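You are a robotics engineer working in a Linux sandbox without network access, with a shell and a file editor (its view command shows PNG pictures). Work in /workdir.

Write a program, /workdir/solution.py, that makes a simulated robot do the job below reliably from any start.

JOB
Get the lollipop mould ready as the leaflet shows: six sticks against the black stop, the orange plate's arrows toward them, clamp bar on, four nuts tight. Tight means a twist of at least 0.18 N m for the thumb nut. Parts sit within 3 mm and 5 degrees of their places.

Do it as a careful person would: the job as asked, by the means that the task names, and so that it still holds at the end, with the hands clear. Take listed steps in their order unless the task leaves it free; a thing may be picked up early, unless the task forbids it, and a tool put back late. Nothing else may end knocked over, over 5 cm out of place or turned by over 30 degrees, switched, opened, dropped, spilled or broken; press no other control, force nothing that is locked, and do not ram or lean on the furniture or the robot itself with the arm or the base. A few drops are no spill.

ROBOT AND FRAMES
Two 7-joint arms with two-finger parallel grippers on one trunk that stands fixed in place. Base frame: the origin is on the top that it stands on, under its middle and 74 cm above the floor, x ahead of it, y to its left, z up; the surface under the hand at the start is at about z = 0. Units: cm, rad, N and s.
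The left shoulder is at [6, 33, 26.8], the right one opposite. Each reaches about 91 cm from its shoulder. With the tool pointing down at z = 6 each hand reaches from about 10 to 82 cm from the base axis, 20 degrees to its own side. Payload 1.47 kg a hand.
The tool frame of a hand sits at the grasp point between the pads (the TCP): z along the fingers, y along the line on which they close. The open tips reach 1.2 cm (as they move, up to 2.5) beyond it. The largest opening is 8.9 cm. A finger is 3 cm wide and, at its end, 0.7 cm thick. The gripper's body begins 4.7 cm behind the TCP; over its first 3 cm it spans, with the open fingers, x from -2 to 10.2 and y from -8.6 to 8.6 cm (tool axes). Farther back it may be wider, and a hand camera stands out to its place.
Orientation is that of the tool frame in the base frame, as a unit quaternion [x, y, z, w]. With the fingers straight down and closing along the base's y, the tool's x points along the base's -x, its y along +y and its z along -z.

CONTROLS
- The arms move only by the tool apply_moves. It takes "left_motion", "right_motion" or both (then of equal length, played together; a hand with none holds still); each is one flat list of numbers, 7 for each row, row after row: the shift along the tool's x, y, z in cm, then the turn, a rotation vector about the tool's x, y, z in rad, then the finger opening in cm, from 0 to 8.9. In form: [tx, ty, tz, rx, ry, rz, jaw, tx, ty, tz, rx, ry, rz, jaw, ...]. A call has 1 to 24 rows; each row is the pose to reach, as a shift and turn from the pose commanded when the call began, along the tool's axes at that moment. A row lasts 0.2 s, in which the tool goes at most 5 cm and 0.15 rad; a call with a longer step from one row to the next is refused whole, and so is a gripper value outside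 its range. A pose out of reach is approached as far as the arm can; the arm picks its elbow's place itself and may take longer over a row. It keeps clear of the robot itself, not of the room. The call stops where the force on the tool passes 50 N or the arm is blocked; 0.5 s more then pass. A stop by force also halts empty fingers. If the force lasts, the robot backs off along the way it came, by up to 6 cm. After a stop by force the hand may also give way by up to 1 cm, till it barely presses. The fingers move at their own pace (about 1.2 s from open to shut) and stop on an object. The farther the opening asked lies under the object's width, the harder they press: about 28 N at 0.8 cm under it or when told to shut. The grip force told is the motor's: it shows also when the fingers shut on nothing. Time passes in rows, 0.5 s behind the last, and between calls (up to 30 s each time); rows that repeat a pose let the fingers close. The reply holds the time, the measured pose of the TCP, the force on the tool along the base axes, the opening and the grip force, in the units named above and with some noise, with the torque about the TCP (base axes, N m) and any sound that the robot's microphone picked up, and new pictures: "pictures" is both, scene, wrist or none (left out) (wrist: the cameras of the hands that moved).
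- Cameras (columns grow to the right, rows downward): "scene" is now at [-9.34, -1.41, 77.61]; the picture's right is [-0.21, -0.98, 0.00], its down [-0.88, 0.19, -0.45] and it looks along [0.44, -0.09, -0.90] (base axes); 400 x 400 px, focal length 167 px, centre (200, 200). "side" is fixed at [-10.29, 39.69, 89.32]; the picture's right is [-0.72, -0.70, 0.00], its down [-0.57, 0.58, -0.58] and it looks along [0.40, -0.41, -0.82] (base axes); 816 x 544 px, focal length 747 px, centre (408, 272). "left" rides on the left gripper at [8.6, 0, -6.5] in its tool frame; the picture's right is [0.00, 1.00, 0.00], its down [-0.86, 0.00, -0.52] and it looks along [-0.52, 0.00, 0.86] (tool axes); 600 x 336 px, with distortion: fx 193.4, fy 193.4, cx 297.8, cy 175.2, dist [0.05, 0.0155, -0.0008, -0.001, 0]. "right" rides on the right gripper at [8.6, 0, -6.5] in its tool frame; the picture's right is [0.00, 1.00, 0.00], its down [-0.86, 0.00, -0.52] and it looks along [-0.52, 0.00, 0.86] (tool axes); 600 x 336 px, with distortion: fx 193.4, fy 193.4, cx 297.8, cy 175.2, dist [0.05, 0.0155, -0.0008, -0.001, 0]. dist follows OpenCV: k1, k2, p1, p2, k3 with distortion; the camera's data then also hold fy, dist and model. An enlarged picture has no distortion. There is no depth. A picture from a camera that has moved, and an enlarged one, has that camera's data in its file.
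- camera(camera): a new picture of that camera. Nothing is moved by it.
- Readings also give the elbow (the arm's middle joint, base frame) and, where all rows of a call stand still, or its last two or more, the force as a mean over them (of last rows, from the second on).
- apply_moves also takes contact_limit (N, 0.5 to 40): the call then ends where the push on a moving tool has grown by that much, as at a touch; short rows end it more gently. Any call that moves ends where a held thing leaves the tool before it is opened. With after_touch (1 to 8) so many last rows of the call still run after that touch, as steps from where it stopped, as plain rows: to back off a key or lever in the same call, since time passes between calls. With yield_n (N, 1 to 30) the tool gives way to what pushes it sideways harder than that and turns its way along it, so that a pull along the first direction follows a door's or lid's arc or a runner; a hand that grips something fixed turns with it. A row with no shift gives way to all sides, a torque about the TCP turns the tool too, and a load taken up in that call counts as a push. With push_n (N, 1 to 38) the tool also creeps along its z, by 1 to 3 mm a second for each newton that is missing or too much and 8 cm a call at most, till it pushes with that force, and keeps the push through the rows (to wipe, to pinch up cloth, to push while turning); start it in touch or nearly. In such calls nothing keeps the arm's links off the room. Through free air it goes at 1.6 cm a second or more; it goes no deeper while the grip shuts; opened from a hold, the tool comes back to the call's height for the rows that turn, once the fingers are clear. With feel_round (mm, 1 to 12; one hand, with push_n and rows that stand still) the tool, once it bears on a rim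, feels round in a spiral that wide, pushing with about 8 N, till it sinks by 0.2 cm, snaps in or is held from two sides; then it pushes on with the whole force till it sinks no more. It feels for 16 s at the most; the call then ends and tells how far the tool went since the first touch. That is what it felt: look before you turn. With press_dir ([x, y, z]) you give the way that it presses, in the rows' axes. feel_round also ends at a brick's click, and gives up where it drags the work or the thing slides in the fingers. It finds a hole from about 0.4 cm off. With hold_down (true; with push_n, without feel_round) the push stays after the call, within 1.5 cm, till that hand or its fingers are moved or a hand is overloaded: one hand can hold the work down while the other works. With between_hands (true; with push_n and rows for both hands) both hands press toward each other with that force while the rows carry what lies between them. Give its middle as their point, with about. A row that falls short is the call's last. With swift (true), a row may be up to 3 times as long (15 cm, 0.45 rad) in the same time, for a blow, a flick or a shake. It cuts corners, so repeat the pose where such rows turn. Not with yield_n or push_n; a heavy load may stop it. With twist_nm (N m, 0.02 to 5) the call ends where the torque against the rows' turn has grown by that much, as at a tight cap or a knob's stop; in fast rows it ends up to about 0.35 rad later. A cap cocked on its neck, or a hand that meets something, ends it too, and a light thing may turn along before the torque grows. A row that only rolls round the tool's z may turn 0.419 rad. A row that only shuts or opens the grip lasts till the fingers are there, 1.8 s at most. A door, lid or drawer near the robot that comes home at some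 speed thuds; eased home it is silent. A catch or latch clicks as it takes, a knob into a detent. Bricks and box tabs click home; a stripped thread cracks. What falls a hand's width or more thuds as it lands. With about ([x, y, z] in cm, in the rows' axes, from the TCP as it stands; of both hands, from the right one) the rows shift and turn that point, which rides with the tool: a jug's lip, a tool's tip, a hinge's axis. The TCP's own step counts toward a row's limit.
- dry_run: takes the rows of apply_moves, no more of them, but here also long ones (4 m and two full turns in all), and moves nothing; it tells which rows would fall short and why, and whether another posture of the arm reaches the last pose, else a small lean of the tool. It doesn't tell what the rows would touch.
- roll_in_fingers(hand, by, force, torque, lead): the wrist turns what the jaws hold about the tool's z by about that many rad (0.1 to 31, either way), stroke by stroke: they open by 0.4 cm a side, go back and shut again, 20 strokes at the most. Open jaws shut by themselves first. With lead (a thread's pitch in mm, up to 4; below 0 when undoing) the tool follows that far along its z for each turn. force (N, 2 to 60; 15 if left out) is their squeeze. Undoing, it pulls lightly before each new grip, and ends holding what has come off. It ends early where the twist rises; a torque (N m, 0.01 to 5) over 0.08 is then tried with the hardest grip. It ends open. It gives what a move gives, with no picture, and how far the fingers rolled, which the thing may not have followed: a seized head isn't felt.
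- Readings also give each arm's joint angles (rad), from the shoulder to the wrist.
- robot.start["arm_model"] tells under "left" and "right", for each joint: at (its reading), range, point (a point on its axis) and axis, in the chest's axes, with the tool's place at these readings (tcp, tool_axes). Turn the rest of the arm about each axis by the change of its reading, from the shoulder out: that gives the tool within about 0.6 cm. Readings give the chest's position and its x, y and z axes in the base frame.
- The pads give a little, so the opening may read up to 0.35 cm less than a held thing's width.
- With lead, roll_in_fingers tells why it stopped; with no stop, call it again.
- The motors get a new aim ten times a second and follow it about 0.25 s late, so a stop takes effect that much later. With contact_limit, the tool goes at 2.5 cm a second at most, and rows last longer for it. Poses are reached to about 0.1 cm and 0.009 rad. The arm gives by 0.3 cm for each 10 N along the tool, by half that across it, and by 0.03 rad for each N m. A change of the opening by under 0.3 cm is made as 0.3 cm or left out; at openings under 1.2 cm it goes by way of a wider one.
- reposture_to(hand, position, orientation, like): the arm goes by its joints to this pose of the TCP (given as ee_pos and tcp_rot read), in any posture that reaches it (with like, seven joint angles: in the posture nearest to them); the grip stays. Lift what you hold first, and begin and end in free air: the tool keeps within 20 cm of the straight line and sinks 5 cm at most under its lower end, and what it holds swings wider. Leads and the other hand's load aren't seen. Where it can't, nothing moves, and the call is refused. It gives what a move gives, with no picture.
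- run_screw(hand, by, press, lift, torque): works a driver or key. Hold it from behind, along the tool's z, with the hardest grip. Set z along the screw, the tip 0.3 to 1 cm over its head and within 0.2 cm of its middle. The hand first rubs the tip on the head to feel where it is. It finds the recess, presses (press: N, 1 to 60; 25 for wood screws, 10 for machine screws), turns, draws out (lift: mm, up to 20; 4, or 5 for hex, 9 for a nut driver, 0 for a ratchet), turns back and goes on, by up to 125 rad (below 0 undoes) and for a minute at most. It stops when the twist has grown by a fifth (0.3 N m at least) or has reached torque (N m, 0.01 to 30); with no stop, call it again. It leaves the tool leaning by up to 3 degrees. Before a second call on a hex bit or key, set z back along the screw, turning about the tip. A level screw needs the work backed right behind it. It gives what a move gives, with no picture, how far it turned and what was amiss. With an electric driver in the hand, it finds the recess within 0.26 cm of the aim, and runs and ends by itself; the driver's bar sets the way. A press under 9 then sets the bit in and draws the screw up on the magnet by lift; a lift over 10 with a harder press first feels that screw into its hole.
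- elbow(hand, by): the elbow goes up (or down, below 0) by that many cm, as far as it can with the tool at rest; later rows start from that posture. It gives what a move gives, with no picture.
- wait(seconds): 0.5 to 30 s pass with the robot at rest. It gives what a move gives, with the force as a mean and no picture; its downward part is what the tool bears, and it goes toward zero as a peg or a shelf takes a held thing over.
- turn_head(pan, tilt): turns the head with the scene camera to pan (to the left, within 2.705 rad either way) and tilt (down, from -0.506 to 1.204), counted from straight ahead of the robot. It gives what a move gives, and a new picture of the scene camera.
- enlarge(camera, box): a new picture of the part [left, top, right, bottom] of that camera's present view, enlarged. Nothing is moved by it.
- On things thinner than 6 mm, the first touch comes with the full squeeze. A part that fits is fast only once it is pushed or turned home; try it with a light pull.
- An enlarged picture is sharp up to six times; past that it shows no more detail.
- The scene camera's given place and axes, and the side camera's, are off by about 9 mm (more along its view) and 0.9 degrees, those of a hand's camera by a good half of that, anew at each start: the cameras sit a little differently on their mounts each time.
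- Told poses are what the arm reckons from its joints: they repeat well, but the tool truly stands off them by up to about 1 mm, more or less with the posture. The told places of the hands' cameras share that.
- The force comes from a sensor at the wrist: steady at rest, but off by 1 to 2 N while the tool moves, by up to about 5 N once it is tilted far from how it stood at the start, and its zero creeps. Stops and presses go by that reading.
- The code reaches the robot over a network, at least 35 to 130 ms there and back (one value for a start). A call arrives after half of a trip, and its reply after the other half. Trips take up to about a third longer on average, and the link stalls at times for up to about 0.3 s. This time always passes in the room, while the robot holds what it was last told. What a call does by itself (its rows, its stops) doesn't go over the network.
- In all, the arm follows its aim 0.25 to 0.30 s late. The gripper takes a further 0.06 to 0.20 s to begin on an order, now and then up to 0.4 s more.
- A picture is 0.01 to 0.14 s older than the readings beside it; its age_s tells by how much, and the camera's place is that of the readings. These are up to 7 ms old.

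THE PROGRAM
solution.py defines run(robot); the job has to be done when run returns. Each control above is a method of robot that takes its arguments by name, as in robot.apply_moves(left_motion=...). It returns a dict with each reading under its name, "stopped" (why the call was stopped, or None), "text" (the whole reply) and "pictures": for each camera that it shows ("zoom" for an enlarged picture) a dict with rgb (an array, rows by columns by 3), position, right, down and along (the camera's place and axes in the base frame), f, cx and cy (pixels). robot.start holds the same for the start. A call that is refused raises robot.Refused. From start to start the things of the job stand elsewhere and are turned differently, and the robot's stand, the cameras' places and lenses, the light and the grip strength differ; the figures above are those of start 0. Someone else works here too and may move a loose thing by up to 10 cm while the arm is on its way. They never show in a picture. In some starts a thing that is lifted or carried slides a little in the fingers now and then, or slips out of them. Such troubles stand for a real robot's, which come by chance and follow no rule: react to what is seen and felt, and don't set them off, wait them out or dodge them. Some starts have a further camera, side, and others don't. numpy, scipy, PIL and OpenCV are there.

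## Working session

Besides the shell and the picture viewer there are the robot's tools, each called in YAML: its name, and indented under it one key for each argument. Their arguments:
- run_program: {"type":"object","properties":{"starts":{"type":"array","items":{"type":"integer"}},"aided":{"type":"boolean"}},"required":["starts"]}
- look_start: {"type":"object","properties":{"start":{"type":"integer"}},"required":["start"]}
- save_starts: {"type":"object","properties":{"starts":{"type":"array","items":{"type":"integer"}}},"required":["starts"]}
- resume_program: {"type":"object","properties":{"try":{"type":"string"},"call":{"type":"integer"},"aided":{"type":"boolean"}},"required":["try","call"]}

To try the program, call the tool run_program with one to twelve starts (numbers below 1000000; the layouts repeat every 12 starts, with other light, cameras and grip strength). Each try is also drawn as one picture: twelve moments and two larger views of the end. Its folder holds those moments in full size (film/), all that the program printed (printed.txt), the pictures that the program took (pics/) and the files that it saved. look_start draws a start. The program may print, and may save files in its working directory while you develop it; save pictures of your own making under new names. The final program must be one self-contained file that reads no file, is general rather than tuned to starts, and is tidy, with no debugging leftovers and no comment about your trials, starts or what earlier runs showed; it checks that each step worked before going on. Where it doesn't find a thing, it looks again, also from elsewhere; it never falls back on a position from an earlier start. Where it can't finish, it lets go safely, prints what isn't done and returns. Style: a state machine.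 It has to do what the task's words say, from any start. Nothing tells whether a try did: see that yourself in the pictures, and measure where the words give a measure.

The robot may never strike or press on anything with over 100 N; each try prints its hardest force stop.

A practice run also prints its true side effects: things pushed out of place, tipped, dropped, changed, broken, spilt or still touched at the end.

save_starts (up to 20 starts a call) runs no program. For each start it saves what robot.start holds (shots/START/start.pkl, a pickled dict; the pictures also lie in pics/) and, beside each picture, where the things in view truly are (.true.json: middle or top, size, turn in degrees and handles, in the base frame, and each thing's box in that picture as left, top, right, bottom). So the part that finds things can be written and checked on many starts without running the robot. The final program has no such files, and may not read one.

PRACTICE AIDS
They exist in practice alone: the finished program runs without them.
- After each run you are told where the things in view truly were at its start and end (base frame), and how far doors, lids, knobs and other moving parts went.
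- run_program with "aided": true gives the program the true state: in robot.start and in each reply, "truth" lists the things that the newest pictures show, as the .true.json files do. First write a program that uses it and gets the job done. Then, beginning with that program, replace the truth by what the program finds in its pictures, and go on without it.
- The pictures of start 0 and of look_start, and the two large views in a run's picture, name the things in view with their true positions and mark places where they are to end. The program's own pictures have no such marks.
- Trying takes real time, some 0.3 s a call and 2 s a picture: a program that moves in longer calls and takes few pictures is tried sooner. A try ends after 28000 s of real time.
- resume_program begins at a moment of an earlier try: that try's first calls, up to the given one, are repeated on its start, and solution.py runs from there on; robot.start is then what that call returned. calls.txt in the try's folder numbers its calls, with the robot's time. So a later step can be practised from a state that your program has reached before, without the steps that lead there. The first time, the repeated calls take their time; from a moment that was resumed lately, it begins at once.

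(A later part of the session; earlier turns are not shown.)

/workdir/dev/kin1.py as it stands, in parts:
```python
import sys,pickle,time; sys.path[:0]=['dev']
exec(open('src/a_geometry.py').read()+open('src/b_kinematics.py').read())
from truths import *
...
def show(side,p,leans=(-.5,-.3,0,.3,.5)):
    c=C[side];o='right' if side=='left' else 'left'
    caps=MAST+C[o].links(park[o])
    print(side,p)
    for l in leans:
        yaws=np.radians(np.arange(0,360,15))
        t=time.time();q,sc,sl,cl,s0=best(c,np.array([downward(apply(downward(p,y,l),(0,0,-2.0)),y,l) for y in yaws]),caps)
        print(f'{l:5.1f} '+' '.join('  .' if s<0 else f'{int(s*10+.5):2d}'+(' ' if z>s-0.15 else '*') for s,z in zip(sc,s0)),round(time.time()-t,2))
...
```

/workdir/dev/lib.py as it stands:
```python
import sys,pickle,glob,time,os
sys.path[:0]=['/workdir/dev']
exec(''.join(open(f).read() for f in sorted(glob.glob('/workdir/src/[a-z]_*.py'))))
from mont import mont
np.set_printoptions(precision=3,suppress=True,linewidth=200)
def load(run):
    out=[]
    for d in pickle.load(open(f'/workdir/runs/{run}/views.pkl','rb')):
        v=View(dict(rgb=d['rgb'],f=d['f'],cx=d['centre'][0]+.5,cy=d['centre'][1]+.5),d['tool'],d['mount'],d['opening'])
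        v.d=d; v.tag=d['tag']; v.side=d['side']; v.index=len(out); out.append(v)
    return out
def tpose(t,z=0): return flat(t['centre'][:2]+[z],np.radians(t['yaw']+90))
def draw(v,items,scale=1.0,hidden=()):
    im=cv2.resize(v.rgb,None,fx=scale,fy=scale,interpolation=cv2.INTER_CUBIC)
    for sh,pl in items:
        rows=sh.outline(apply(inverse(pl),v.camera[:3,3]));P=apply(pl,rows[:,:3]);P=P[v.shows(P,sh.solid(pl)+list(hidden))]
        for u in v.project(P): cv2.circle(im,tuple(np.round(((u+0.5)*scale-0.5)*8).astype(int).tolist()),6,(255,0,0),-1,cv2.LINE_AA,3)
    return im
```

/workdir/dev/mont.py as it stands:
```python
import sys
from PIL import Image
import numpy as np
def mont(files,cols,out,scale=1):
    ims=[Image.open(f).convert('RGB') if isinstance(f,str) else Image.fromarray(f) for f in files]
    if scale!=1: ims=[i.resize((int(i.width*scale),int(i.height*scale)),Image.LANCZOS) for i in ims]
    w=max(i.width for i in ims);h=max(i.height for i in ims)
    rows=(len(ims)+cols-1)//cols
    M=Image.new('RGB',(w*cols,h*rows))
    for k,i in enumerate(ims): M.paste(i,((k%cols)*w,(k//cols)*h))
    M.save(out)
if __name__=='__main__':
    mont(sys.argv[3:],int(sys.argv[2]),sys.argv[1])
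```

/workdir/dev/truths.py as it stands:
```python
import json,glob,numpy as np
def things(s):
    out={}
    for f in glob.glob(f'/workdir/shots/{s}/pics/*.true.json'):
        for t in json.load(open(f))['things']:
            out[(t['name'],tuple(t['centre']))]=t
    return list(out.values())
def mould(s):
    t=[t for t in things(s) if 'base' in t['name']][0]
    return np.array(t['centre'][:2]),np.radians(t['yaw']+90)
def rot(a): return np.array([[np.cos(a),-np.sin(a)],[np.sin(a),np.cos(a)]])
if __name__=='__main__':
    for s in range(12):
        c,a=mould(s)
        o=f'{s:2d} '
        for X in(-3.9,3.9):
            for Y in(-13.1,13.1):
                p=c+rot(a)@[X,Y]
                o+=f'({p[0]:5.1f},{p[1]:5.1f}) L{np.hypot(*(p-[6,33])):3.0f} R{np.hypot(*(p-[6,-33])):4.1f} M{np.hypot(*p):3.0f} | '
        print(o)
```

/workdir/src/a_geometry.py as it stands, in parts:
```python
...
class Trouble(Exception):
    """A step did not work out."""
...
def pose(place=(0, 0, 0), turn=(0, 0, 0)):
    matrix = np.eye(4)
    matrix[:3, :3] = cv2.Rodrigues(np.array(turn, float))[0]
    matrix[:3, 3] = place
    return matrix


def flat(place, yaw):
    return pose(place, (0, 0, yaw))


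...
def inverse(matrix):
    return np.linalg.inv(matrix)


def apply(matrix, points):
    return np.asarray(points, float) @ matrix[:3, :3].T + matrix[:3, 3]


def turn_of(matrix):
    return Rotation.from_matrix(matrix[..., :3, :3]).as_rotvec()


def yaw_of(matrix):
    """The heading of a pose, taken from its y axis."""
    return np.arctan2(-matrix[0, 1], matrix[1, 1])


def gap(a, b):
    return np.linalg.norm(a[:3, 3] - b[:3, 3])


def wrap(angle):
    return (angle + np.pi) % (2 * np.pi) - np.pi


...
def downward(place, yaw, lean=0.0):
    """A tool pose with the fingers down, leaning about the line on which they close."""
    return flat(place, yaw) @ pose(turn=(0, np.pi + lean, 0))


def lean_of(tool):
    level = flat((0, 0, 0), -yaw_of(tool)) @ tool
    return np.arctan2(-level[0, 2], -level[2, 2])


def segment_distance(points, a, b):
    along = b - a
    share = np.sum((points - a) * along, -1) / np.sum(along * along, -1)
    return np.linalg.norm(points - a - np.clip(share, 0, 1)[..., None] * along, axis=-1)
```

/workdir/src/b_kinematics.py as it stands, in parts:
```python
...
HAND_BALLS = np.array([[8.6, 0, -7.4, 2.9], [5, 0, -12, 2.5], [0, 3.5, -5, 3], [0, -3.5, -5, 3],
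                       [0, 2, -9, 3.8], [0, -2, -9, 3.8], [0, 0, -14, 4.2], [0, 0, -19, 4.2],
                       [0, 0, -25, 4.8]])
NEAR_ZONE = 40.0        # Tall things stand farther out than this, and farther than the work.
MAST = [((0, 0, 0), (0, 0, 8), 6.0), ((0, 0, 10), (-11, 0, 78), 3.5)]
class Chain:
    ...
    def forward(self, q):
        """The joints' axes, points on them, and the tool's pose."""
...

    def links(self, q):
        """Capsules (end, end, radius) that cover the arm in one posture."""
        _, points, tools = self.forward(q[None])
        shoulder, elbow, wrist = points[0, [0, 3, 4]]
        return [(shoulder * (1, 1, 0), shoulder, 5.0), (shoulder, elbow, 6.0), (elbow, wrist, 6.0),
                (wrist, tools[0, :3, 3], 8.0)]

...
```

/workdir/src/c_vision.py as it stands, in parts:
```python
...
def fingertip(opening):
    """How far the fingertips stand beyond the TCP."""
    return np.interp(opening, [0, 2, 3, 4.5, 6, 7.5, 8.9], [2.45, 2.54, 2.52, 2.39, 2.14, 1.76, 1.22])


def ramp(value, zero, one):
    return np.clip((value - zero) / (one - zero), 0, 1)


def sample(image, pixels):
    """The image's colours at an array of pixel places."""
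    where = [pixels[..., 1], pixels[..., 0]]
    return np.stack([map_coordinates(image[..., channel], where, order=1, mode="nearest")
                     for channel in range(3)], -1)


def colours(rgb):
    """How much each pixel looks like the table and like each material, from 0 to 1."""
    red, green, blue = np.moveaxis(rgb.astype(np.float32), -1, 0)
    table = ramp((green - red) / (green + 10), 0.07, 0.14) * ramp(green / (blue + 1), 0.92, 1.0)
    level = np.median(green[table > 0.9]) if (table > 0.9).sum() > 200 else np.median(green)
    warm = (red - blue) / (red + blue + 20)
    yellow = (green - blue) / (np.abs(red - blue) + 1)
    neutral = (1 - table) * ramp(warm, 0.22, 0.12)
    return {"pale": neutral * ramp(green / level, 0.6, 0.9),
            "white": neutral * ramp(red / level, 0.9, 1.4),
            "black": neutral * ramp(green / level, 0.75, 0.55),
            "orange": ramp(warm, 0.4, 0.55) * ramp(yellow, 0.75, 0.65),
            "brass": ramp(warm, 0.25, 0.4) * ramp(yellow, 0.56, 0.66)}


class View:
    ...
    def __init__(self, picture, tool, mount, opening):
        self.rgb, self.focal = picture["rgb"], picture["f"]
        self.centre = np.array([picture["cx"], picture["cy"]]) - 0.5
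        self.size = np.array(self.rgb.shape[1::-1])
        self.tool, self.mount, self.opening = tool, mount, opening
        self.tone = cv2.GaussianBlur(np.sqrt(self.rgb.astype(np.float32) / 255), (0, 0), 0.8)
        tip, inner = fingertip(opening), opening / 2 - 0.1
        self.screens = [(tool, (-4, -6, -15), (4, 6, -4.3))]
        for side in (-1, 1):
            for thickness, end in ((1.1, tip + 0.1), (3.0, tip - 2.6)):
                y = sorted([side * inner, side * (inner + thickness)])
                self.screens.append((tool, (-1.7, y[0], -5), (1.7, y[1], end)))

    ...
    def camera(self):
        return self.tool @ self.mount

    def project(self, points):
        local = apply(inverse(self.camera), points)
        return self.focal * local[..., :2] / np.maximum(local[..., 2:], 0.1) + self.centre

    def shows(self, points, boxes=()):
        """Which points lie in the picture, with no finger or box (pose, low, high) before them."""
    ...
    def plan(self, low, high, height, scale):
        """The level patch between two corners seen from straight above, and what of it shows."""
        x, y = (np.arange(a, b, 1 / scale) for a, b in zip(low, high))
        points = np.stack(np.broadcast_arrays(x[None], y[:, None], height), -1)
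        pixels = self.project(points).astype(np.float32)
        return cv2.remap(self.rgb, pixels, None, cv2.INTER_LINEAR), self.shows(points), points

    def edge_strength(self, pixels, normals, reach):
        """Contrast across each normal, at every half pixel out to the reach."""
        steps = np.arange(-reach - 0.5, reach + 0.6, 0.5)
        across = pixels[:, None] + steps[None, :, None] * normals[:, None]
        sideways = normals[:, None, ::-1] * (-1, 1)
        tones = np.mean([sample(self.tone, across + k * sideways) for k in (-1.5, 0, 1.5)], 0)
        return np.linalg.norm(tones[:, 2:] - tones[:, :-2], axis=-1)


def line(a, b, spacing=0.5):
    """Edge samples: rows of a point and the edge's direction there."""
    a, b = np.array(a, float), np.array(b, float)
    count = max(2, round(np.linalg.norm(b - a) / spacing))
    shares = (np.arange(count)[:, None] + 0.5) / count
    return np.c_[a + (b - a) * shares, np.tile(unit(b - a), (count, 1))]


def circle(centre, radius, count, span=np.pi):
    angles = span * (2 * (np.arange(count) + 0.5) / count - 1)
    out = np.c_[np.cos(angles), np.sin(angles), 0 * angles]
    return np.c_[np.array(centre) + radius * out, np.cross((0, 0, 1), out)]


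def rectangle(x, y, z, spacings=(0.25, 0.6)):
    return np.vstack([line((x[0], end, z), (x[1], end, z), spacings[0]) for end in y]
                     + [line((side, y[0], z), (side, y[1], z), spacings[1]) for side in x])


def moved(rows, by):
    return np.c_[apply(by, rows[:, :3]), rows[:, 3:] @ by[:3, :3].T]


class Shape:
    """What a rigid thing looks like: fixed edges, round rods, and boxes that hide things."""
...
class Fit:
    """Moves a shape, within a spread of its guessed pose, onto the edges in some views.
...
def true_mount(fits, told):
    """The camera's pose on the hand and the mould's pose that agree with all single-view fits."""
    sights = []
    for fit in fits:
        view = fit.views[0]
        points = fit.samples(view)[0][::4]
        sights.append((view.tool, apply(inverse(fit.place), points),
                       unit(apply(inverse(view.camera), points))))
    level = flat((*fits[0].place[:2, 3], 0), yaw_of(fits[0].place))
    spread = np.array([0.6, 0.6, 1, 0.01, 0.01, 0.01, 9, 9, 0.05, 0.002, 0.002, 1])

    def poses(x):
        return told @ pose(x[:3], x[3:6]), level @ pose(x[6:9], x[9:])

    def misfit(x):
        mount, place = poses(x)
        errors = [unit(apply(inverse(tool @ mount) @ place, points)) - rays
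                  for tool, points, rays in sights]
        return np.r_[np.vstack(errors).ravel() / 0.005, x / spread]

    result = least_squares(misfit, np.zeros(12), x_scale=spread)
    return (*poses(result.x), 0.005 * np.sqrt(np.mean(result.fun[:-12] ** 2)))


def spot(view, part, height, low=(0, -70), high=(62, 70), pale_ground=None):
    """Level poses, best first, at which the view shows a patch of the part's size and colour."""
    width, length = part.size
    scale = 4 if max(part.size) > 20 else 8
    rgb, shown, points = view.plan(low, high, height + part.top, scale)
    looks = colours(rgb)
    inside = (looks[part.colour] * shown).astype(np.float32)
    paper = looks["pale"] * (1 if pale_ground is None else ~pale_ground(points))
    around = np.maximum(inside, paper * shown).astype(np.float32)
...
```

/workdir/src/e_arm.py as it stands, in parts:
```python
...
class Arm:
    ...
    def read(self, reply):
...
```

View /workdir/dev/m1.png

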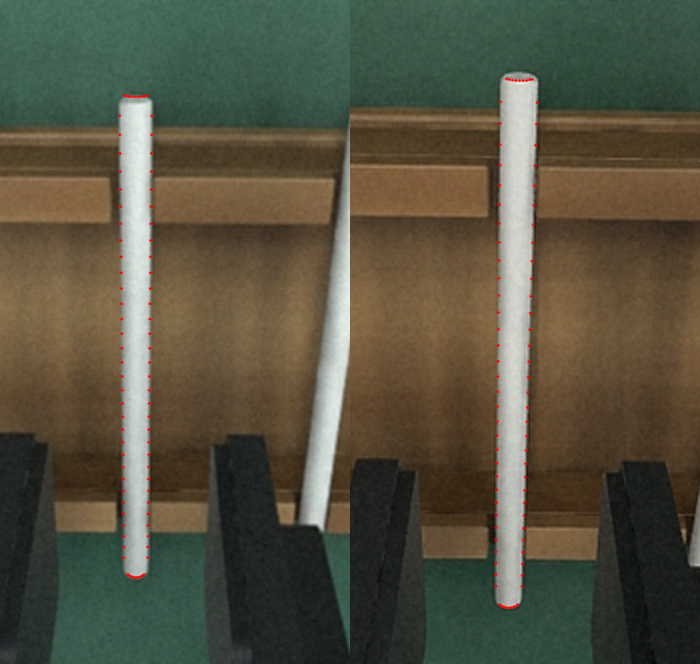

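```bash
cd /workdir && ls runs/008_start6 | head; for r in 007 008; do f=$(ls runs/${r}_start6/*.py 2>/dev/null | head -1); echo $f; done; tail -60 runs/008_start6/solution.py 2>/dev/null | cut -c1-220; cut -c1-170 runs/008_start6/printed.txt | head -70
```

```text
calls.txt
film
film.png
pics
printed.txt
solution.py
runs/007_start6/solution.py
runs/008_start6/solution.py
from scipy.spatial.transform import Rotation as Rot
def down(yaw, pitch=0, roll=0):
    return Rot.from_euler('z', yaw) * Rot.from_quat([0,1,0,0]) * Rot.from_euler('y',pitch)* Rot.from_euler('x',roll)
LOG=[]
def save():
    pickle.dump(LOG,open('log.pkl','wb'))
class Arm:
    def __init__(s, robot, hand):
        s.r=robot; s.h=hand
        s.p=np.array(robot.start[hand+'_ee_pos'],float); s.R=Rot.from_quat(robot.start[hand+'_tcp_rot']); s.jaw=8.9
        s.rep=robot.start
    def go(s,p,R=None,jaw=None,step=4,**kw):
        p=np.array(p,float); R=s.R if R is None else R; jaw=s.jaw if jaw is None else jaw
        d=s.R.inv().apply(p-s.p); rv=(s.R.inv()*R).as_rotvec()
        n=int(max(1,np.ceil(np.linalg.norm(d)/step),np.ceil(np.linalg.norm(rv)/0.14)))
        rows=[]
        for i in range(1,n+1): rows+=list(d*i/n)+list(rv*i/n)+[jaw]
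        rep=s.r.apply_moves(**{s.h+'_motion':[float(x) for x in rows]},**kw)
        s.p=p;s.R=R;s.jaw=jaw;s.rep=rep
        m=np.array(rep[s.h+'_ee_pos']); Rm=Rot.from_quat(rep[s.h+'_tcp_rot'])
        print(s.h,np.round(p,2),'err',np.round(m-p,2),np.round((Rm*R.inv()).as_rotvec(),4),rep['stopped'],rep[s.h+'_contact_force'],rep[s.h+'_grip_width'],rep[s.h+'_joint angles'])
        if rep['stopped'] or np.linalg.norm(m-p)>0.3 or (Rm*R.inv()).magnitude()>0.02: s.p=m; s.R=Rm; print('SHORT',rep['text'].split('head pan')[-1])
        return rep
    def look(s,target,dist,yaw,pitch=0,roll=0):
        R=down(yaw,pitch,roll)
        cam=np.array(target)-dist*R.apply([-0.5165,0,0.8562])
        return s.go(cam-R.apply([8.6,0,-6.5]),R)
    def zoom(s,box,tag=''):
        rep=s.r.enlarge(camera=s.h,box=[int(b) for b in box])
        LOG.append(dict(tag=tag,hand=s.h,pic=rep['pictures']['zoom'],box=box,rep={k:v for k,v in s.rep.items() if k not in('pictures',)}))
        return rep
    def cam(s,tag=''):
        rep=s.r.camera(camera=s.h)
        LOG.append(dict(tag=tag,hand=s.h,pic=rep['pictures'][s.h],box=None,rep={k:v for k,v in s.rep.items() if k not in('pictures',)}))
        return rep
def brief(rep,h='left'):
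    t=rep['text']
    print('   ',round(rep['time'],1),rep[h+'_ee_pos'],'F',rep[h+'_contact_force'],'T',rep[h+'_wrist_torque'],'w',rep[h+'_grip_width'],rep[h+'_grip_force'],'j7',rep[h+'_joint angles'][6],'|',t.split('head pan')[-1][22:].r
def nut(robot,p):
    rep=robot.enlarge(camera='left',box=[200,170,400,282])
    rep=robot.camera(camera='left') if 'truth' not in rep else rep
    n=[t for t in rep['truth'] if 'nut' in t['name']]
    n=min(n,key=lambda t:np.hypot(*(np.array(t['centre'][:2])-p[:2])))
    print('   NUT',n['centre'],n['yaw'],n['foot_top_z'], [ (t['centre'],t['yaw']) for t in rep['truth'] if 'base' in t['name']])
def run(robot):
    import time
    robot.start=robot.wait(seconds=0.5)
    s=np.array([29,4.8])
    def mv(rows,**kw):
        t=time.time(); r=robot.apply_moves(left_motion=[float(x) for x in np.ravel(rows)],**kw); brief(r); print(' dt',round(time.time()-t,1),end=''); return r
    def roll(a,jaw,step,dz=0): 
        n=int(np.ceil(abs(a)/step)); return [[0,0,dz*(i+1)/n,0,0,a*(i+1)/n,jaw] for i in range(n)]
    hold=lambda j:[[0,0,0,0,0,0,j]]
    for k in range(3):
        mv(hold(2.45)); print()
        mv(roll(2.3,2.45,0.4,0.0366),twist_nm=0.08); nut(robot,s)
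        mv(hold(3.4)+roll(-2.3,3.4,0.4)); print()
    mv(hold(2.45)); print()
    for k in range(22):
        r=mv(roll(0.1,2.45,0.05)); nut(robot,s)
    154.0 [29.02, 4.77, 6.34] F [-0.1, 0.1, 0.3] T [-0.02, 0.01, 0.0] w 2.53 1.5 j7 -1.854 |  dt 3.1
    158.1 [29.01, 4.96, 6.32] F [-2.0, 6.4, 3.5] T [0.09, -0.02, -0.01] w 2.53 26.4 j7 -3.063 |  dt 13.0   NUT [29.0, 4.9, 3.8] 156.0 [3.1, 4.6] [([26.3, -8.4, 2.0], -86.
    160.8 [29.0, 4.83, 6.25] F [-0.1, 0.1, 0.1] T [-0.02, 0.0, 0.0] w 3.45 0.1 j7 -0.768 |  dt 5.4
    162.3 [29.01, 4.88, 6.24] F [0.0, 3.6, 0.9] T [-0.06, 0.01, -0.03] w 2.6 17.6 j7 -0.768 |  dt 3.7
    164.1 [28.97, 4.83, 6.2] F [-2.5, 0.8, 0.4] T [0.0, 0.12, -0.01] w 2.6 17.4 j7 -3.061 |  dt 5.7   NUT [29.0, 4.9, 3.8] 25.0 [3.1, 4.6] [([26.3, -8.4, 2.0], -86.0)]
    166.7 [29.04, 4.84, 6.18] F [-0.1, 0.0, 0.0] T [-0.01, 0.01, 0.0] w 3.4 0.0 j7 -0.768 |  dt 4.4
    167.8 [29.02, 4.88, 6.28] F [-0.5, 3.3, 0.8] T [-0.01, -0.02, 0.0] w 2.55 18.2 j7 -0.766 |  dt 2.0
    169.6 [28.97, 4.85, 6.24] F [-2.5, 0.8, 0.2] T [0.05, 0.03, 0.01] w 2.55 17.7 j7 -3.06 |  dt 5.0   NUT [29.0, 4.9, 3.8] -108.0 [3.0, 4.5] [([26.3, -8.4, 2.0], -86.0)]
    171.9 [29.02, 4.85, 6.21] F [-0.2, 0.1, 0.0] T [-0.02, 0.0, 0.0] w 3.4 0.1 j7 -0.764 |  dt 3.3
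    173.0 [28.99, 4.89, 6.21] F [-1.1, 2.1, -0.1] T [0.02, 0.02, -0.02] w 2.55 3.5 j7 -0.771 |  dt 1.7
    174.1 [29.0, 4.88, 6.2] F [-2.6, 1.7, 0.4] T [0.02, 0.03, 0.02] w 2.53 2.8 j7 -0.871 |  dt 2.4   NUT [29.0, 4.9, 3.8] -109.0 [3.0, 4.5] [([26.3, -8.4, 2.0], -86.0)]
    175.2 [29.01, 4.88, 6.2] F [-2.4, 1.2, 0.0] T [0.03, 0.05, 0.01] w 2.53 3.2 j7 -0.967 |  dt 2.6   NUT [29.0, 4.9, 3.8] -114.0 [3.0, 4.5] [([26.3, -8.4, 2.0], -86.0)]
    176.4 [29.0, 4.89, 6.2] F [-0.5, 0.4, -0.2] T [-0.04, 0.03, 0.02] w 2.53 3.0 j7 -1.07 |  dt 2.9   NUT [29.0, 4.9, 3.8] -120.0 [3.0, 4.5] [([26.3, -8.4, 2.0], -86.0)]
    177.5 [29.0, 4.88, 6.2] F [-0.4, 0.0, 0.4] T [-0.03, -0.01, 0.02] w 2.53 2.5 j7 -1.164 |  dt 3.0   NUT [29.0, 4.9, 3.8] -126.0 [3.0, 4.5] [([26.3, -8.4, 2.0], -86.0)]
    178.7 [29.0, 4.88, 6.19] F [-0.6, 0.1, -0.3] T [0.01, -0.05, 0.01] w 2.53 2.8 j7 -1.262 |  dt 2.9   NUT [29.0, 4.9, 3.8] -131.0 [3.0, 4.5] [([26.3, -8.4, 2.0], -86.0)
    179.8 [29.0, 4.88, 6.19] F [0.0, 0.1, 0.2] T [-0.03, 0.06, 0.02] w 2.53 3.3 j7 -1.365 |  dt 3.0   NUT [29.0, 4.9, 3.8] -137.0 [3.0, 4.5] [([26.3, -8.4, 2.0], -86.0)]
    181.0 [29.0, 4.88, 6.19] F [-0.1, -0.3, -0.1] T [0.01, 0.0, 0.01] w 2.53 2.9 j7 -1.459 |  dt 2.5   NUT [29.0, 4.9, 3.8] -142.0 [3.0, 4.5] [([26.3, -8.4, 2.0], -86.0)]
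    182.8 [29.04, 4.86, 6.18] F [0.1, 0.0, 0.1] T [0.01, -0.05, 0.02] w 2.55 17.0 j7 -1.562 |  dt 3.9   NUT [29.0, 4.9, 3.8] -145.0 [3.0, 4.5] [([26.3, -8.4, 2.0], -86.0)
    184.0 [29.04, 4.86, 6.18] F [-0.6, -0.5, 0.3] T [0.11, -0.05, 0.12] w 2.55 27.2 j7 -1.663 |  dt 2.6   NUT [29.0, 4.9, 3.8] -151.0 [3.0, 4.5] [([26.3, -8.4, 2.0], -86.
    185.1 [29.03, 4.86, 6.18] F [-0.4, 0.2, 0.2] T [-0.07, 0.03, 0.17] w 2.55 26.8 j7 -1.759 |  dt 2.5   NUT [29.0, 4.9, 3.8] -156.0 [3.0, 4.5] [([26.3, -8.4, 2.0], -86.0
    186.3 [29.03, 4.85, 6.18] F [-0.2, 0.0, 0.3] T [-0.01, 0.07, 0.17] w 2.55 26.3 j7 -1.855 |  dt 2.4   NUT [29.0, 4.9, 3.8] -162.0 [3.0, 4.5] [([26.3, -8.4, 2.0], -86.0
    187.4 [29.02, 4.85, 6.17] F [-0.7, -0.2, 0.3] T [-0.03, -0.01, 0.23] w 2.55 27.1 j7 -1.958 |  dt 3.4   NUT [29.0, 4.9, 3.8] -168.0 [3.0, 4.5] [([26.3, -8.4, 2.0], -86
    188.6 [29.02, 4.84, 6.17] F [-0.2, -0.5, 0.1] T [-0.01, 0.0, 0.22] w 2.55 27.6 j7 -2.054 |  dt 2.5   NUT [29.0, 4.9, 3.8] -170.0 [3.0, 4.5] [([26.3, -8.4, 2.0], -86.0
    190.3 [29.02, 4.83, 6.17] F [-0.1, 0.1, -0.1] T [-0.05, 0.05, 0.09] w 2.6 17.2 j7 -2.159 |  dt 3.8   NUT [29.0, 4.9, 3.8] -170.0 [3.0, 4.5] [([26.3, -8.4, 2.0], -86.0
    191.4 [29.02, 4.82, 6.17] F [0.0, -0.3, 0.1] T [-0.01, 0.06, 0.07] w 2.6 17.1 j7 -2.26 |  dt 2.2   NUT [29.0, 4.9, 3.8] -170.0 [3.0, 4.5] [([26.3, -8.4, 2.0], -86.0)]
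    192.6 [29.01, 4.83, 6.16] F [0.0, 0.3, 0.2] T [-0.06, 0.03, -0.01] w 2.55 15.9 j7 -2.361 |  dt 2.4   NUT [29.0, 4.9, 3.8] -170.0 [3.0, 4.5] [([26.3, -8.4, 2.0], -86.0
    193.8 [29.01, 4.82, 6.16] F [-0.2, 0.1, 0.0] T [-0.05, 0.02, 0.19] w 2.53 26.4 j7 -2.457 |  dt 2.6   NUT [29.0, 4.9, 3.8] -170.0 [3.0, 4.5] [([26.3, -8.4, 2.0], -86.0
    195.5 [29.0, 4.83, 6.16] F [-0.5, 0.2, 0.4] T [0.0, 0.04, 0.13] w 2.55 16.0 j7 -2.56 |  dt 4.6   NUT [29.0, 4.9, 3.8] -170.0 [3.0, 4.5] [([26.3, -8.4, 2.0], -86.0)]
    196.6 [29.0, 4.81, 6.16] F [-0.3, -0.1, -0.1] T [-0.04, 0.03, 0.1] w 2.6 16.1 j7 -2.656 |  dt 2.8   NUT [29.0, 4.9, 3.8] -170.0 [3.0, 4.5] [([26.3, -8.4, 2.0], -86.0)
    197.8 [28.99, 4.81, 6.15] F [-0.4, 0.5, 0.1] T [-0.02, 0.02, 0.07] w 2.6 16.3 j7 -2.754 |  dt 2.6   NUT [29.0, 4.9, 3.8] -170.0 [3.0, 4.5] [([26.3, -8.4, 2.0], -86.0)
    198.9 [28.99, 4.81, 6.15] F [-0.1, 0.0, 0.1] T [-0.05, 0.04, 0.0] w 2.55 16.1 j7 -2.861 |  dt 2.9   NUT [29.0, 4.9, 3.8] -170.0 [3.0, 4.5] [([26.3, -8.4, 2.0], -86.0)
    200.7 [28.99, 4.82, 6.16] F [-2.4, 1.6, -0.2] T [-0.05, 0.03, 0.08] w 2.53 26.2 j7 -2.958 |  dt 3.3   NUT [29.0, 4.9, 3.8] -170.0 [3.0, 4.5] [([26.3, -8.4, 2.0], -86.
```

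```bash
cd /workdir && python3 - <<'EOF'
s=open('src/a_geometry.py').read()
s=s.replace('''def gap(a, b):''','''def level(matrix):
    return flat(matrix[:3, 3], yaw_of(matrix))


def spun(matrix, yaw):
    return matrix @ flat((0, 0, 0), yaw)


def gap(a, b):''')
s=s.replace('''def wrap(angle):''','''def angle_between(a, b):
    return np.linalg.norm(turn_of(inverse(a) @ b))


def wrap(angle):''')
s=s.replace('''    level = flat((0, 0, 0), -yaw_of(tool)) @ tool
    return np.arctan2(-level[0, 2], -level[2, 2])''','''    upright = inverse(level(tool)) @ tool
    return np.arctan2(-upright[0, 2], -upright[2, 2])''')
open('src/a_geometry.py','w').write(s)

s=open('src/b_kinematics.py').read()
s=s.replace('''NEAR_ZONE''','''CAMERA_FOOT = np.array([9.9, 0, -5.7, 1])
NEAR_ZONE''',1)
i=s.index('    def links(self, q):')
s=s[:i]+'''    def trunk(self, axes):
        """Capsules (end, end, radius) for the column and for the motor beside the shoulder."""
        return [(self.shoulder * (1, 1, 0), self.shoulder, 5.0),
                (self.shoulder, self.shoulder + 8 * self.sense * axes[..., 1:2, :], 5.5)]

    def links(self, q):
        """Capsules that cover the arm in one posture."""
        axes, points, tools = self.forward(q[None])
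        shoulder, elbow, wrist = points[0, [0, 3, 4]]
        return self.trunk(axes[0]) + [(shoulder, elbow, 6.0), (elbow, wrist, 6.0),
                                      (wrist, tools[0, :3, 3], 8.0)]

    def clearance(self, q, capsules, load, ends=None):
        """How far hand, load and forearm stay from the capsules, their trunk and the back row.

        The back row is taken to leave room round the tool, or else round the ends of its way.
        """
        axes, points, tools = self.forward(q)
        own = np.vstack([HAND_BALLS, *load])
        hand = np.einsum("nij,kj->nki", tools[:, :3, :3], own[:, :3]) + tools[:, None, :3, 3]
        elbow, wrist = points[:, 3:4], points[:, 4:5]
        balls = np.concatenate([hand, wrist, (elbow + wrist) / 2, elbow], 1)
        radii = np.r_[own[:, 3], 5.0, 6.0, 7.0]
        gaps = [segment_distance(balls, np.array(a, float), np.array(b, float)) - radius - radii
                for a, b, radius in capsules]
        for a, b, radius in self.trunk(axes) + [(self.shoulder, points[:, 2:3], 5.0)]:
            gaps.append(segment_distance(balls[:, :-2], a, b) - radius - radii[:-2])
        limit = NEAR_ZONE
        for end in [tools[:, None, :3, 3]] if ends is None else ends:
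            aside = np.maximum(np.abs(balls[..., 1] - end[..., 1]) - 15, 0)
            limit = np.maximum(limit, end[..., 0] + 5 - 0.5 * aside)
        limit = np.where(np.abs(balls[..., 1]) > 40, limit + 8, limit) + 0.45 * balls[..., 2]
        return np.concatenate(gaps + [limit - balls[..., 0] - radii], 1).min(1)

    def slack(self, q):
        return np.minimum(q - self.low, self.high - q).min(1)

'''
open('src/b_kinematics.py','w').write(s)

s=open('src/c_vision.py').read()
s=s.replace("np.sqrt(self.rgb.astype(np.float32) / 255), (0, 0), 0.8)","self.rgb.astype(np.float32) / 255, (0, 0), 0.8)")
s=s.replace("""        return np.linalg.norm(tones[:, 2:] - tones[:, :-2], axis=-1)""","""        brightness = tones.mean((1, 2))[:, None] + 0.02
        return np.linalg.norm(tones[:, 2:] - tones[:, :-2], axis=-1) / (2 * np.sqrt(brightness))""")
s=s.replace("""    level = flat((*fits[0].place[:2, 3], 0), yaw_of(fits[0].place))""","""    guess = flat((*fits[0].place[:2, 3], 0), yaw_of(fits[0].place))""").replace("level @ pose(x[6:9]","guess @ pose(x[6:9]")
s=s.replace('''    level = np.median(green[table > 0.9]) if (table > 0.9).sum() > 200 else np.median(green)
''','''    light = np.median(green[table > 0.9]) if (table > 0.9).sum() > 200 else np.median(green) + 1
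''').replace("green / level","green / light").replace("red / level","red / light")
s=s.replace('''    return {"pale": neutral''','''    return {"any": 1 - table,
            "pale": neutral''')
s=s.replace('"orange": ramp(warm, 0.4, 0.55)','"orange": ramp(warm, 0.35, 0.5)')
s=s[:s.index('def spot(')]+'''def best_fit(shape, guess, usual, unusual, views, hidden_by=()):
    """The fit within the usual spread, unless one within the unusual spread is clearly better."""
    fit = Fit(shape, guess, usual, views, hidden_by)
    if fit.support > 0.9:
        return fit
    other = Fit(shape, guess, unusual, views, hidden_by)
    return other if other.support > fit.support + 0.1 else fit


def spot(view, part, height):
    """Level poses, best first, of patches at that height with the part's size and colour."""
    width, length = part.size
    scale = 3 if length > 20 else 6
    reach = 1.5 * (view.camera[2, 3] - height)
    middle = view.tool[:2, 3]
    rgb, shown, points = view.plan(np.maximum(middle - reach, (-10, -80)),
                                   np.minimum(middle + reach, (62, 80)), height, scale)
    looks = colours(rgb)
    inside = (looks[part.colour] * shown).astype(np.float32)
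    around = np.max([inside, looks["pale"], ~shown], 0).astype(np.float32)
    half = int(scale * (np.hypot(width, length) / 2 + 1.5))
    grid = np.stack(np.meshgrid(*[np.arange(-half, half + 1) / scale] * 2), -1)
    best, best_yaw = np.zeros(inside.shape), np.zeros(inside.shape)
    for yaw in np.radians(np.arange(-90, 90, 3 if width != length else 180)):
        local = np.abs(grid @ flat((0, 0, 0), yaw)[:2, :2])
        beyond = ((local - (width / 2, length / 2)).max(-1) if width != length
                  else np.linalg.norm(local, axis=-1) - width / 2)
        core = ramp(beyond, 0.5 / scale, -0.5 / scale)
        ring = (beyond > 0.3) & (beyond < 1.5)
        score = (cv2.filter2D(inside, -1, core / core.sum(), borderType=cv2.BORDER_CONSTANT)
                 - cv2.filter2D(around, -1, ring / ring.sum()))
        best_yaw[score > best] = yaw
        best = np.maximum(best, score)
    places = []
    while best.max() > 0.35 and len(places) < 12:
        peak = np.unravel_index(np.argmax(best), best.shape)
        places.append(flat(points[peak], best_yaw[peak]))
        local = np.abs(apply(inverse(places[-1]), points)[..., :2])
        best[(local < 0.8 * np.array(part.size) + 0.5).all(-1)] = 0
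    return places


def sightings(views, part):
    """Fits of the part wherever two views agree that it lies on or just above the table."""
    eyes = [view.camera[:3, 3] for view in views]
    first, second = (spot(view, part, part.rest_height + part.middle) for view in views)
    found = []
    for a in first:
        for b in second:
            rays = np.c_[a[:3, 3] - eyes[0], eyes[1] - b[:3, 3]]
            shares = np.linalg.lstsq(rays, eyes[1] - eyes[0], rcond=None)[0]
            miss = np.linalg.norm(eyes[0] + rays @ shares - eyes[1])
            place = eyes[0] + shares[0] * rays[:, 0] - (0, 0, part.middle)
            if (miss > 0.5 + part.size[1] / 20 or not -3 < place[2] < 6
                    or abs(np.sin(yaw_of(a) - yaw_of(b))) > 0.15):
                continue
            height = np.clip(place[2], 0, part.rest_height + 1)
            place = eyes[0] + rays[:, 0] * (height + part.middle - eyes[0][2]) / rays[2, 0]
            guess = flat((*place[:2], height), yaw_of(a))
            fit = max((best_fit(part, spun(guess, turn), part.spread(1.2, 1.2),
                                part.spread(1.2, 2, tilt=0.2), views) for turn in part.sides),
                      key=lambda fit: fit.support)
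            if fit.support > 0.55 and all(gap(fit.place, other.place) > 1 for other in found):
                found.append(fit)
    return found

'''
open('src/c_vision.py','w').write(s)
EOF
cat > src/d_parts.py <<'EOF'
# --------------------------------------------------------------------------------------- parts
# Every part has its long axis along y and its origin in the middle of its underside; a stick's
# origin lies on its axis.  In the mould's frame x runs from the black stop to the cavities.

SLOTS = 4.0 * (np.arange(6) - 2.5)
STUDS = [(3.9, 13.1), (-3.9, -13.1), (3.9, -13.1), (-3.9, 13.1)]
STUD_TOP = 3.9
STOP_FACE = -5.9
THREAD_PITCH = 0.1


class Part(Shape):
    """A kind of thing: its looks, and how it is handled."""

    sides = (0,)            # Turns that keep its outline but change its looks.
    turns = (0, np.pi)      # Turns that make no difference.
    leans = (0,)            # Leans of the hand with which it can be held.
    rest_height = 0.0       # Where its origin usually is before it is picked up.
    tip_height = 0.25       # Where the fingertips go, above its origin.
    off_centre = 0.0        # How far from its middle it is held, to bring its near end into view.
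    room = 1.2              # How much wider than the part the fingers open to take it.

    def __init__(self, size, bottom, top, edges, rods=(), boxes=()):
        super().__init__(edges, rods, [(pose(), low, high) for low, high in boxes])
        self.size, self.bottom, self.top, self.middle = size, bottom, top, (bottom + top) / 2

    def spread(self, across, up, tilt=0.0):
        """Doubt in all six ways, leaving out the turns that do not show."""
        width, length = self.size
        return (across, across, up, min(tilt, 3 / length), tilt * (width > 1),
                across / length * (width != length))

    def corners(self, place, spare=0.0):
        x, y = np.array(self.size) / 2 + spare
        return apply(place, [(a, b, c) for a in (-x, x) for b in np.linspace(-y, y, 7)
                             for c in (self.bottom, self.top)])

    def hull(self, place):
        x, y = np.array(self.size) / 2 + 0.1
        return place, (-x, -y, self.bottom), (x, y, self.top)

    def grips(self):
        """Poses of the tool in the part's frame; a leaning pad holds it by its lower corner."""
        for lean in self.leans:
            along = 1.6 * np.sin(lean) + self.off_centre * max(0, 1 - lean / 0.4)
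            tips = (0, -along, self.tip_height + 1.5 * abs(np.sin(lean)))
            tool = downward(tips, np.pi / 2, lean) @ pose((0, 0, -fingertip(self.size[0])))
            yield from (flat((0, 0, 0), side) @ tool for side in self.sides)


class Mould(Part):
    name, colour, sides = "mould", "any", (0, np.pi)

    def __init__(self):
        edges = [rectangle((-6.39, -5.95), (-11.48, 11.48), 2.46, (0.15, 0.8)),
                 line((6.7, -14.5, 2), (6.7, 14.5, 2), 0.6),
                 line((-6.48, -14.4, 1.03), (-6.48, 14.4, 1.03), 0.6)]
        boxes = [((1.1, -14.5, 0), (6.7, 14.5, 2)), ((-6.4, -11.5, 0), (-5.95, 11.5, 2.46))]
        for y in (-1, 1):
            edges += [line((1.1, 14.5 * y, 2), (6.7, 14.5 * y, 2), 0.35),
                      line((-2.4, 14.39 * y, 1.03), (0.5, 14.39 * y, 1.03), 0.3),
                      line((-6.48, 14.39 * y, 1.03), (-5.3, 14.39 * y, 1.03), 0.3)]
        for ends in zip(np.r_[-14.3, SLOTS + 0.495], np.r_[SLOTS - 0.495, 14.3]):
            edges += [rectangle((-4.77, -3.03), ends, 2.28, (0.35, 0.6)),
                      line((1.11, ends[0], 2), (1.11, ends[1], 2), 0.6)]
            boxes.append(((-4.77, ends[0], 0), (-3.03, ends[1], 2.28)))
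        for y in SLOTS:
            edges.append(circle((3.9, y, 2), 1.595, 20, 2.7))
            edges += [line((1.11, y + side, 2), (2.3, y + side, 2), 0.35) for side in (-0.31, 0.31)]
        edges += [circle((x, y, STUD_TOP), 0.19, 8) for x, y in STUDS]
        super().__init__((13.2, 29), 0, 2.4, edges, boxes=boxes)


class Stick(Part):
    name, colour = "stick", "white"
    rest_height, tip_height, room = 1.9, -0.45, 1.5

    def __init__(self):
        ends = [moved(circle((0, 0, 0), 0.24, 7, 0.6),
                      spun(pose((0, end, 0), (np.pi / 2, 0, 0)), side * np.pi / 2))
                for end in (-5, 5) for side in (-1, 1)]
        super().__init__((0.5, 10), -0.25, 0.25, ends, [(line((0, -4.8, 0), (0, 4.8, 0), 0.3), 0.25)],
                         [((-0.16, -4.99, -0.17), (0.16, 4.99, 0.17))])


class Strip(Part):
    """A flat part with a hole for a stud at either end."""

    leans, rest_height = (0, 0.3, 0.5), 1.4

    def __init__(self, width, thickness, cavities=()):
        x, y = (-width / 2, width / 2), (-14.48, 14.48)
        edges = [rectangle(x, y, thickness, (0.15, 0.6)), rectangle(x, y, 0, (0.3, 0.9))]
        edges += [circle((0, end, thickness), 0.375, 12) for end in (-13.1, 13.1)]
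        edges += [circle((0, middle, thickness), 1.6, 20) for middle in cavities]
        super().__init__((width, 29), 0, thickness, edges,
                         boxes=[((x[0], y[0], 0), (x[1], y[1], thickness))])


class Plate(Strip):
    """Its arrows lie along its -x edge and point that way."""

    name, colour, sides, turns = "orange plate", "orange", (0, np.pi), (0,)

    def __init__(self):
        super().__init__(5.6, 1.0, SLOTS)

    def by_arrows(self, place, views):
        """The pose itself or its half turn, whichever puts the arrows on the dark marks."""
        reds = []
        for turn in self.sides:
            marks = apply(spun(place, turn), [(-2.1, y, self.top) for y in SLOTS])
            reds.append(np.median(np.concatenate(
                [sample(view.tone, view.project(marks[view.shows(marks)]))[:, 0] for view in views])))
        if not min(reds) < 0.85 * max(reds):
            raise Trouble("the plate's arrows cannot be made out")
        return spun(place, self.sides[np.argmin(reds)])


class Bar(Strip):
    name, colour = "clamp bar", "black"
    tip_height, off_centre = 0.17, 4.2

    def __init__(self):
        super().__init__(1.78, 0.7)


class Nut(Part):
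    name, colour = "nut", "brass"
    turns, leans, room = np.radians(np.arange(0, 360, 15)), (0, -0.3, 0.3, -0.5, 0.5), 1.3

    def __init__(self):
        super().__init__((2.5, 2.5), 0, 1.5, [circle((0, 0, 1.5), 1.2, 40), circle((0, 0, 1.5), 0.33, 20)],
                         boxes=[((-1.1, -1.1, 0), (1.1, 1.1, 1.45))])


MOULD, STICK, PLATE, BAR, NUT = Mould(), Stick(), Plate(), Bar(), Nut()
STUD = Shape([circle((0, 0, 0), 0.19, 16)], [(line((0, 0, -0.8), (0, 0, -0.15), 0.06), 0.25)])

EOF
cd dev && cat > v4.py <<'EOF'
from lib import *
from truths import things
MT=pickle.load(open('mounts.pkl','rb'))
for s in range(12,24):
    V=load(f'009_start{s}'); T=things(s%12)
    for v in V: v.mount=MT[s,v.side]
    o=f'{s} '
    for part,name,side,idx in((MOULD,'mould base','right',(1,2)),(STICK,'lollipop stick','left',(0,1)),(NUT,'thumb nut','left',(0,1)),(PLATE,'top plate','right',(0,1)),(BAR,'clamp bar','right',(0,1))):
        W=[v for v in V if v.side==side]; W=[W[i] for i in idx]
        t0=time.time();F=sightings(W,part); tt=[t for t in T if name in t['name']]
        o+=f'|{part.name[:3]} {time.time()-t0:.1f}s '
        for f in F:
            d=min(np.hypot(*(f.place[:2,3]-t['centre'][:2])) for t in tt)
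            o+=f'{f.support:.2f}/{d:.1f}/{f.place[2,3]:.1f} '
    print(o)
EOF
python3 v4.py
```

```text
12 |mou 1.5s 0.80/0.2/-0.0 |sti 3.4s 0.90/0.2/2.0 0.94/0.2/2.0 0.89/0.2/2.1 0.91/0.2/2.1 0.91/0.1/1.9 0.92/0.2/2.2 |nut 0.6s 0.83/0.1/0.1 0.80/0.1/0.0 0.90/0.1/-0.4 0.94/0.2/0.1 |ora 0.7s |cla 0.8s 
13 |mou 1.5s 0.82/0.2/-0.1 |sti 3.6s 0.98/0.1/2.1 1.00/0.1/2.1 0.97/0.1/2.1 0.99/0.1/2.1 0.99/0.1/2.1 0.98/0.2/2.1 0.56/13.6/3.3 |nut 0.5s 0.99/0.1/0.1 0.99/0.1/0.0 1.00/0.1/0.0 1.00/0.0/0.1 |ora 0.8s |cla 0.8s 
14 |mou 1.5s 0.80/0.2/0.0 |sti 3.5s 0.96/0.2/2.1 0.95/0.2/2.1 0.89/0.1/2.1 0.57/18.6/1.6 |nut 0.5s 0.96/0.1/-0.0 0.97/0.1/-0.0 0.97/0.1/0.0 0.97/0.1/-0.0 |ora 0.8s |cla 0.8s 
15 |mou 1.3s 0.76/0.2/0.0 |sti 3.6s 0.97/0.1/2.1 0.98/0.1/2.0 0.99/0.1/2.1 0.97/0.1/2.1 0.98/0.1/2.0 0.99/0.1/2.0 0.75/9.4/0.7 0.67/13.3/1.0 |nut 0.5s 0.94/0.1/-0.0 0.95/0.1/-0.1 0.91/0.0/-0.0 |ora 0.8s |cla 0.8s 
16 |mou 1.6s 0.88/0.1/-0.0 |sti 3.6s 1.00/0.1/2.1 0.97/0.1/2.0 0.98/0.2/2.1 1.00/0.2/2.1 0.98/0.1/2.0 0.71/10.9/0.5 |nut 0.5s 0.98/0.1/0.0 0.98/0.1/0.1 0.93/0.0/-0.2 0.99/0.1/0.0 |ora 0.8s |cla 0.8s 
17 |mou 1.4s 0.86/0.2/-0.0 |sti 3.6s 0.98/0.0/2.0 0.99/0.0/2.0 0.99/0.0/2.0 0.99/0.1/2.0 0.98/0.0/2.0 0.99/0.0/2.0 0.69/10.6/0.6 0.79/10.1/1.3 |nut 0.4s 0.98/0.1/-0.0 0.98/0.1/-0.1 |ora 0.9s 0.99/0.0/1.3 |cla 0.8s 
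18 |mou 1.4s 0.85/0.2/0.0 |sti 3.4s 0.98/0.1/1.9 0.99/0.1/2.0 0.99/0.1/2.0 0.96/0.1/1.9 0.99/0.1/1.9 0.85/10.6/0.4 |nut 0.4s 0.99/0.0/-0.1 0.99/0.1/-0.0 |ora 1.1s 0.90/0.1/1.4 |cla 0.8s 
19 |mou 1.4s 0.87/0.2/-0.0 |sti 3.6s 0.98/0.1/1.7 0.98/0.0/1.7 0.99/0.0/1.7 0.98/0.1/1.7 0.98/0.1/1.7 0.98/0.1/1.7 0.69/14.3/0.4 |nut 0.5s 0.98/0.0/-0.4 0.98/0.1/-0.4 0.97/0.0/-0.4 0.98/0.0/-0.4 |ora 0.8s |cla 0.8s 
20 |mou 1.5s 0.90/0.2/-0.0 |sti 3.5s 0.99/0.0/1.9 1.00/0.0/1.9 0.97/0.0/1.9 0.99/0.0/1.9 1.00/0.0/1.9 |nut 0.4s 0.98/0.0/-0.1 0.98/0.1/-0.1 |ora 0.8s |cla 0.8s 
21 |mou 1.4s 0.80/0.2/-0.1 |sti 3.4s 0.98/0.1/1.9 0.99/0.1/1.9 0.98/0.1/2.0 |nut 0.5s 0.98/0.1/0.0 0.99/0.1/-0.0 0.99/0.0/-0.0 |ora 0.8s |cla 0.8s 
22 |mou 1.5s 0.87/0.2/-0.1 |sti 3.9s 0.83/0.1/1.9 0.89/0.1/2.0 0.83/0.0/1.9 0.85/0.0/1.9 0.63/14.3/1.3 0.67/36.3/0.6 |nut 0.5s 0.99/0.0/-0.0 0.99/0.0/-0.0 0.99/0.0/-0.0 |ora 0.8s |cla 0.8s 
23 |mou 1.4s 0.86/0.2/0.0 |sti 3.7s 0.97/0.2/2.0 0.92/0.1/1.9 0.89/0.1/1.9 0.94/0.1/2.0 0.92/0.2/2.0 |nut 0.5s 0.97/0.1/0.0 0.95/0.1/-0.1 0.97/0.1/-0.0 0.95/0.2/0.1 |ora 0.8s |cla 0.7s 
```

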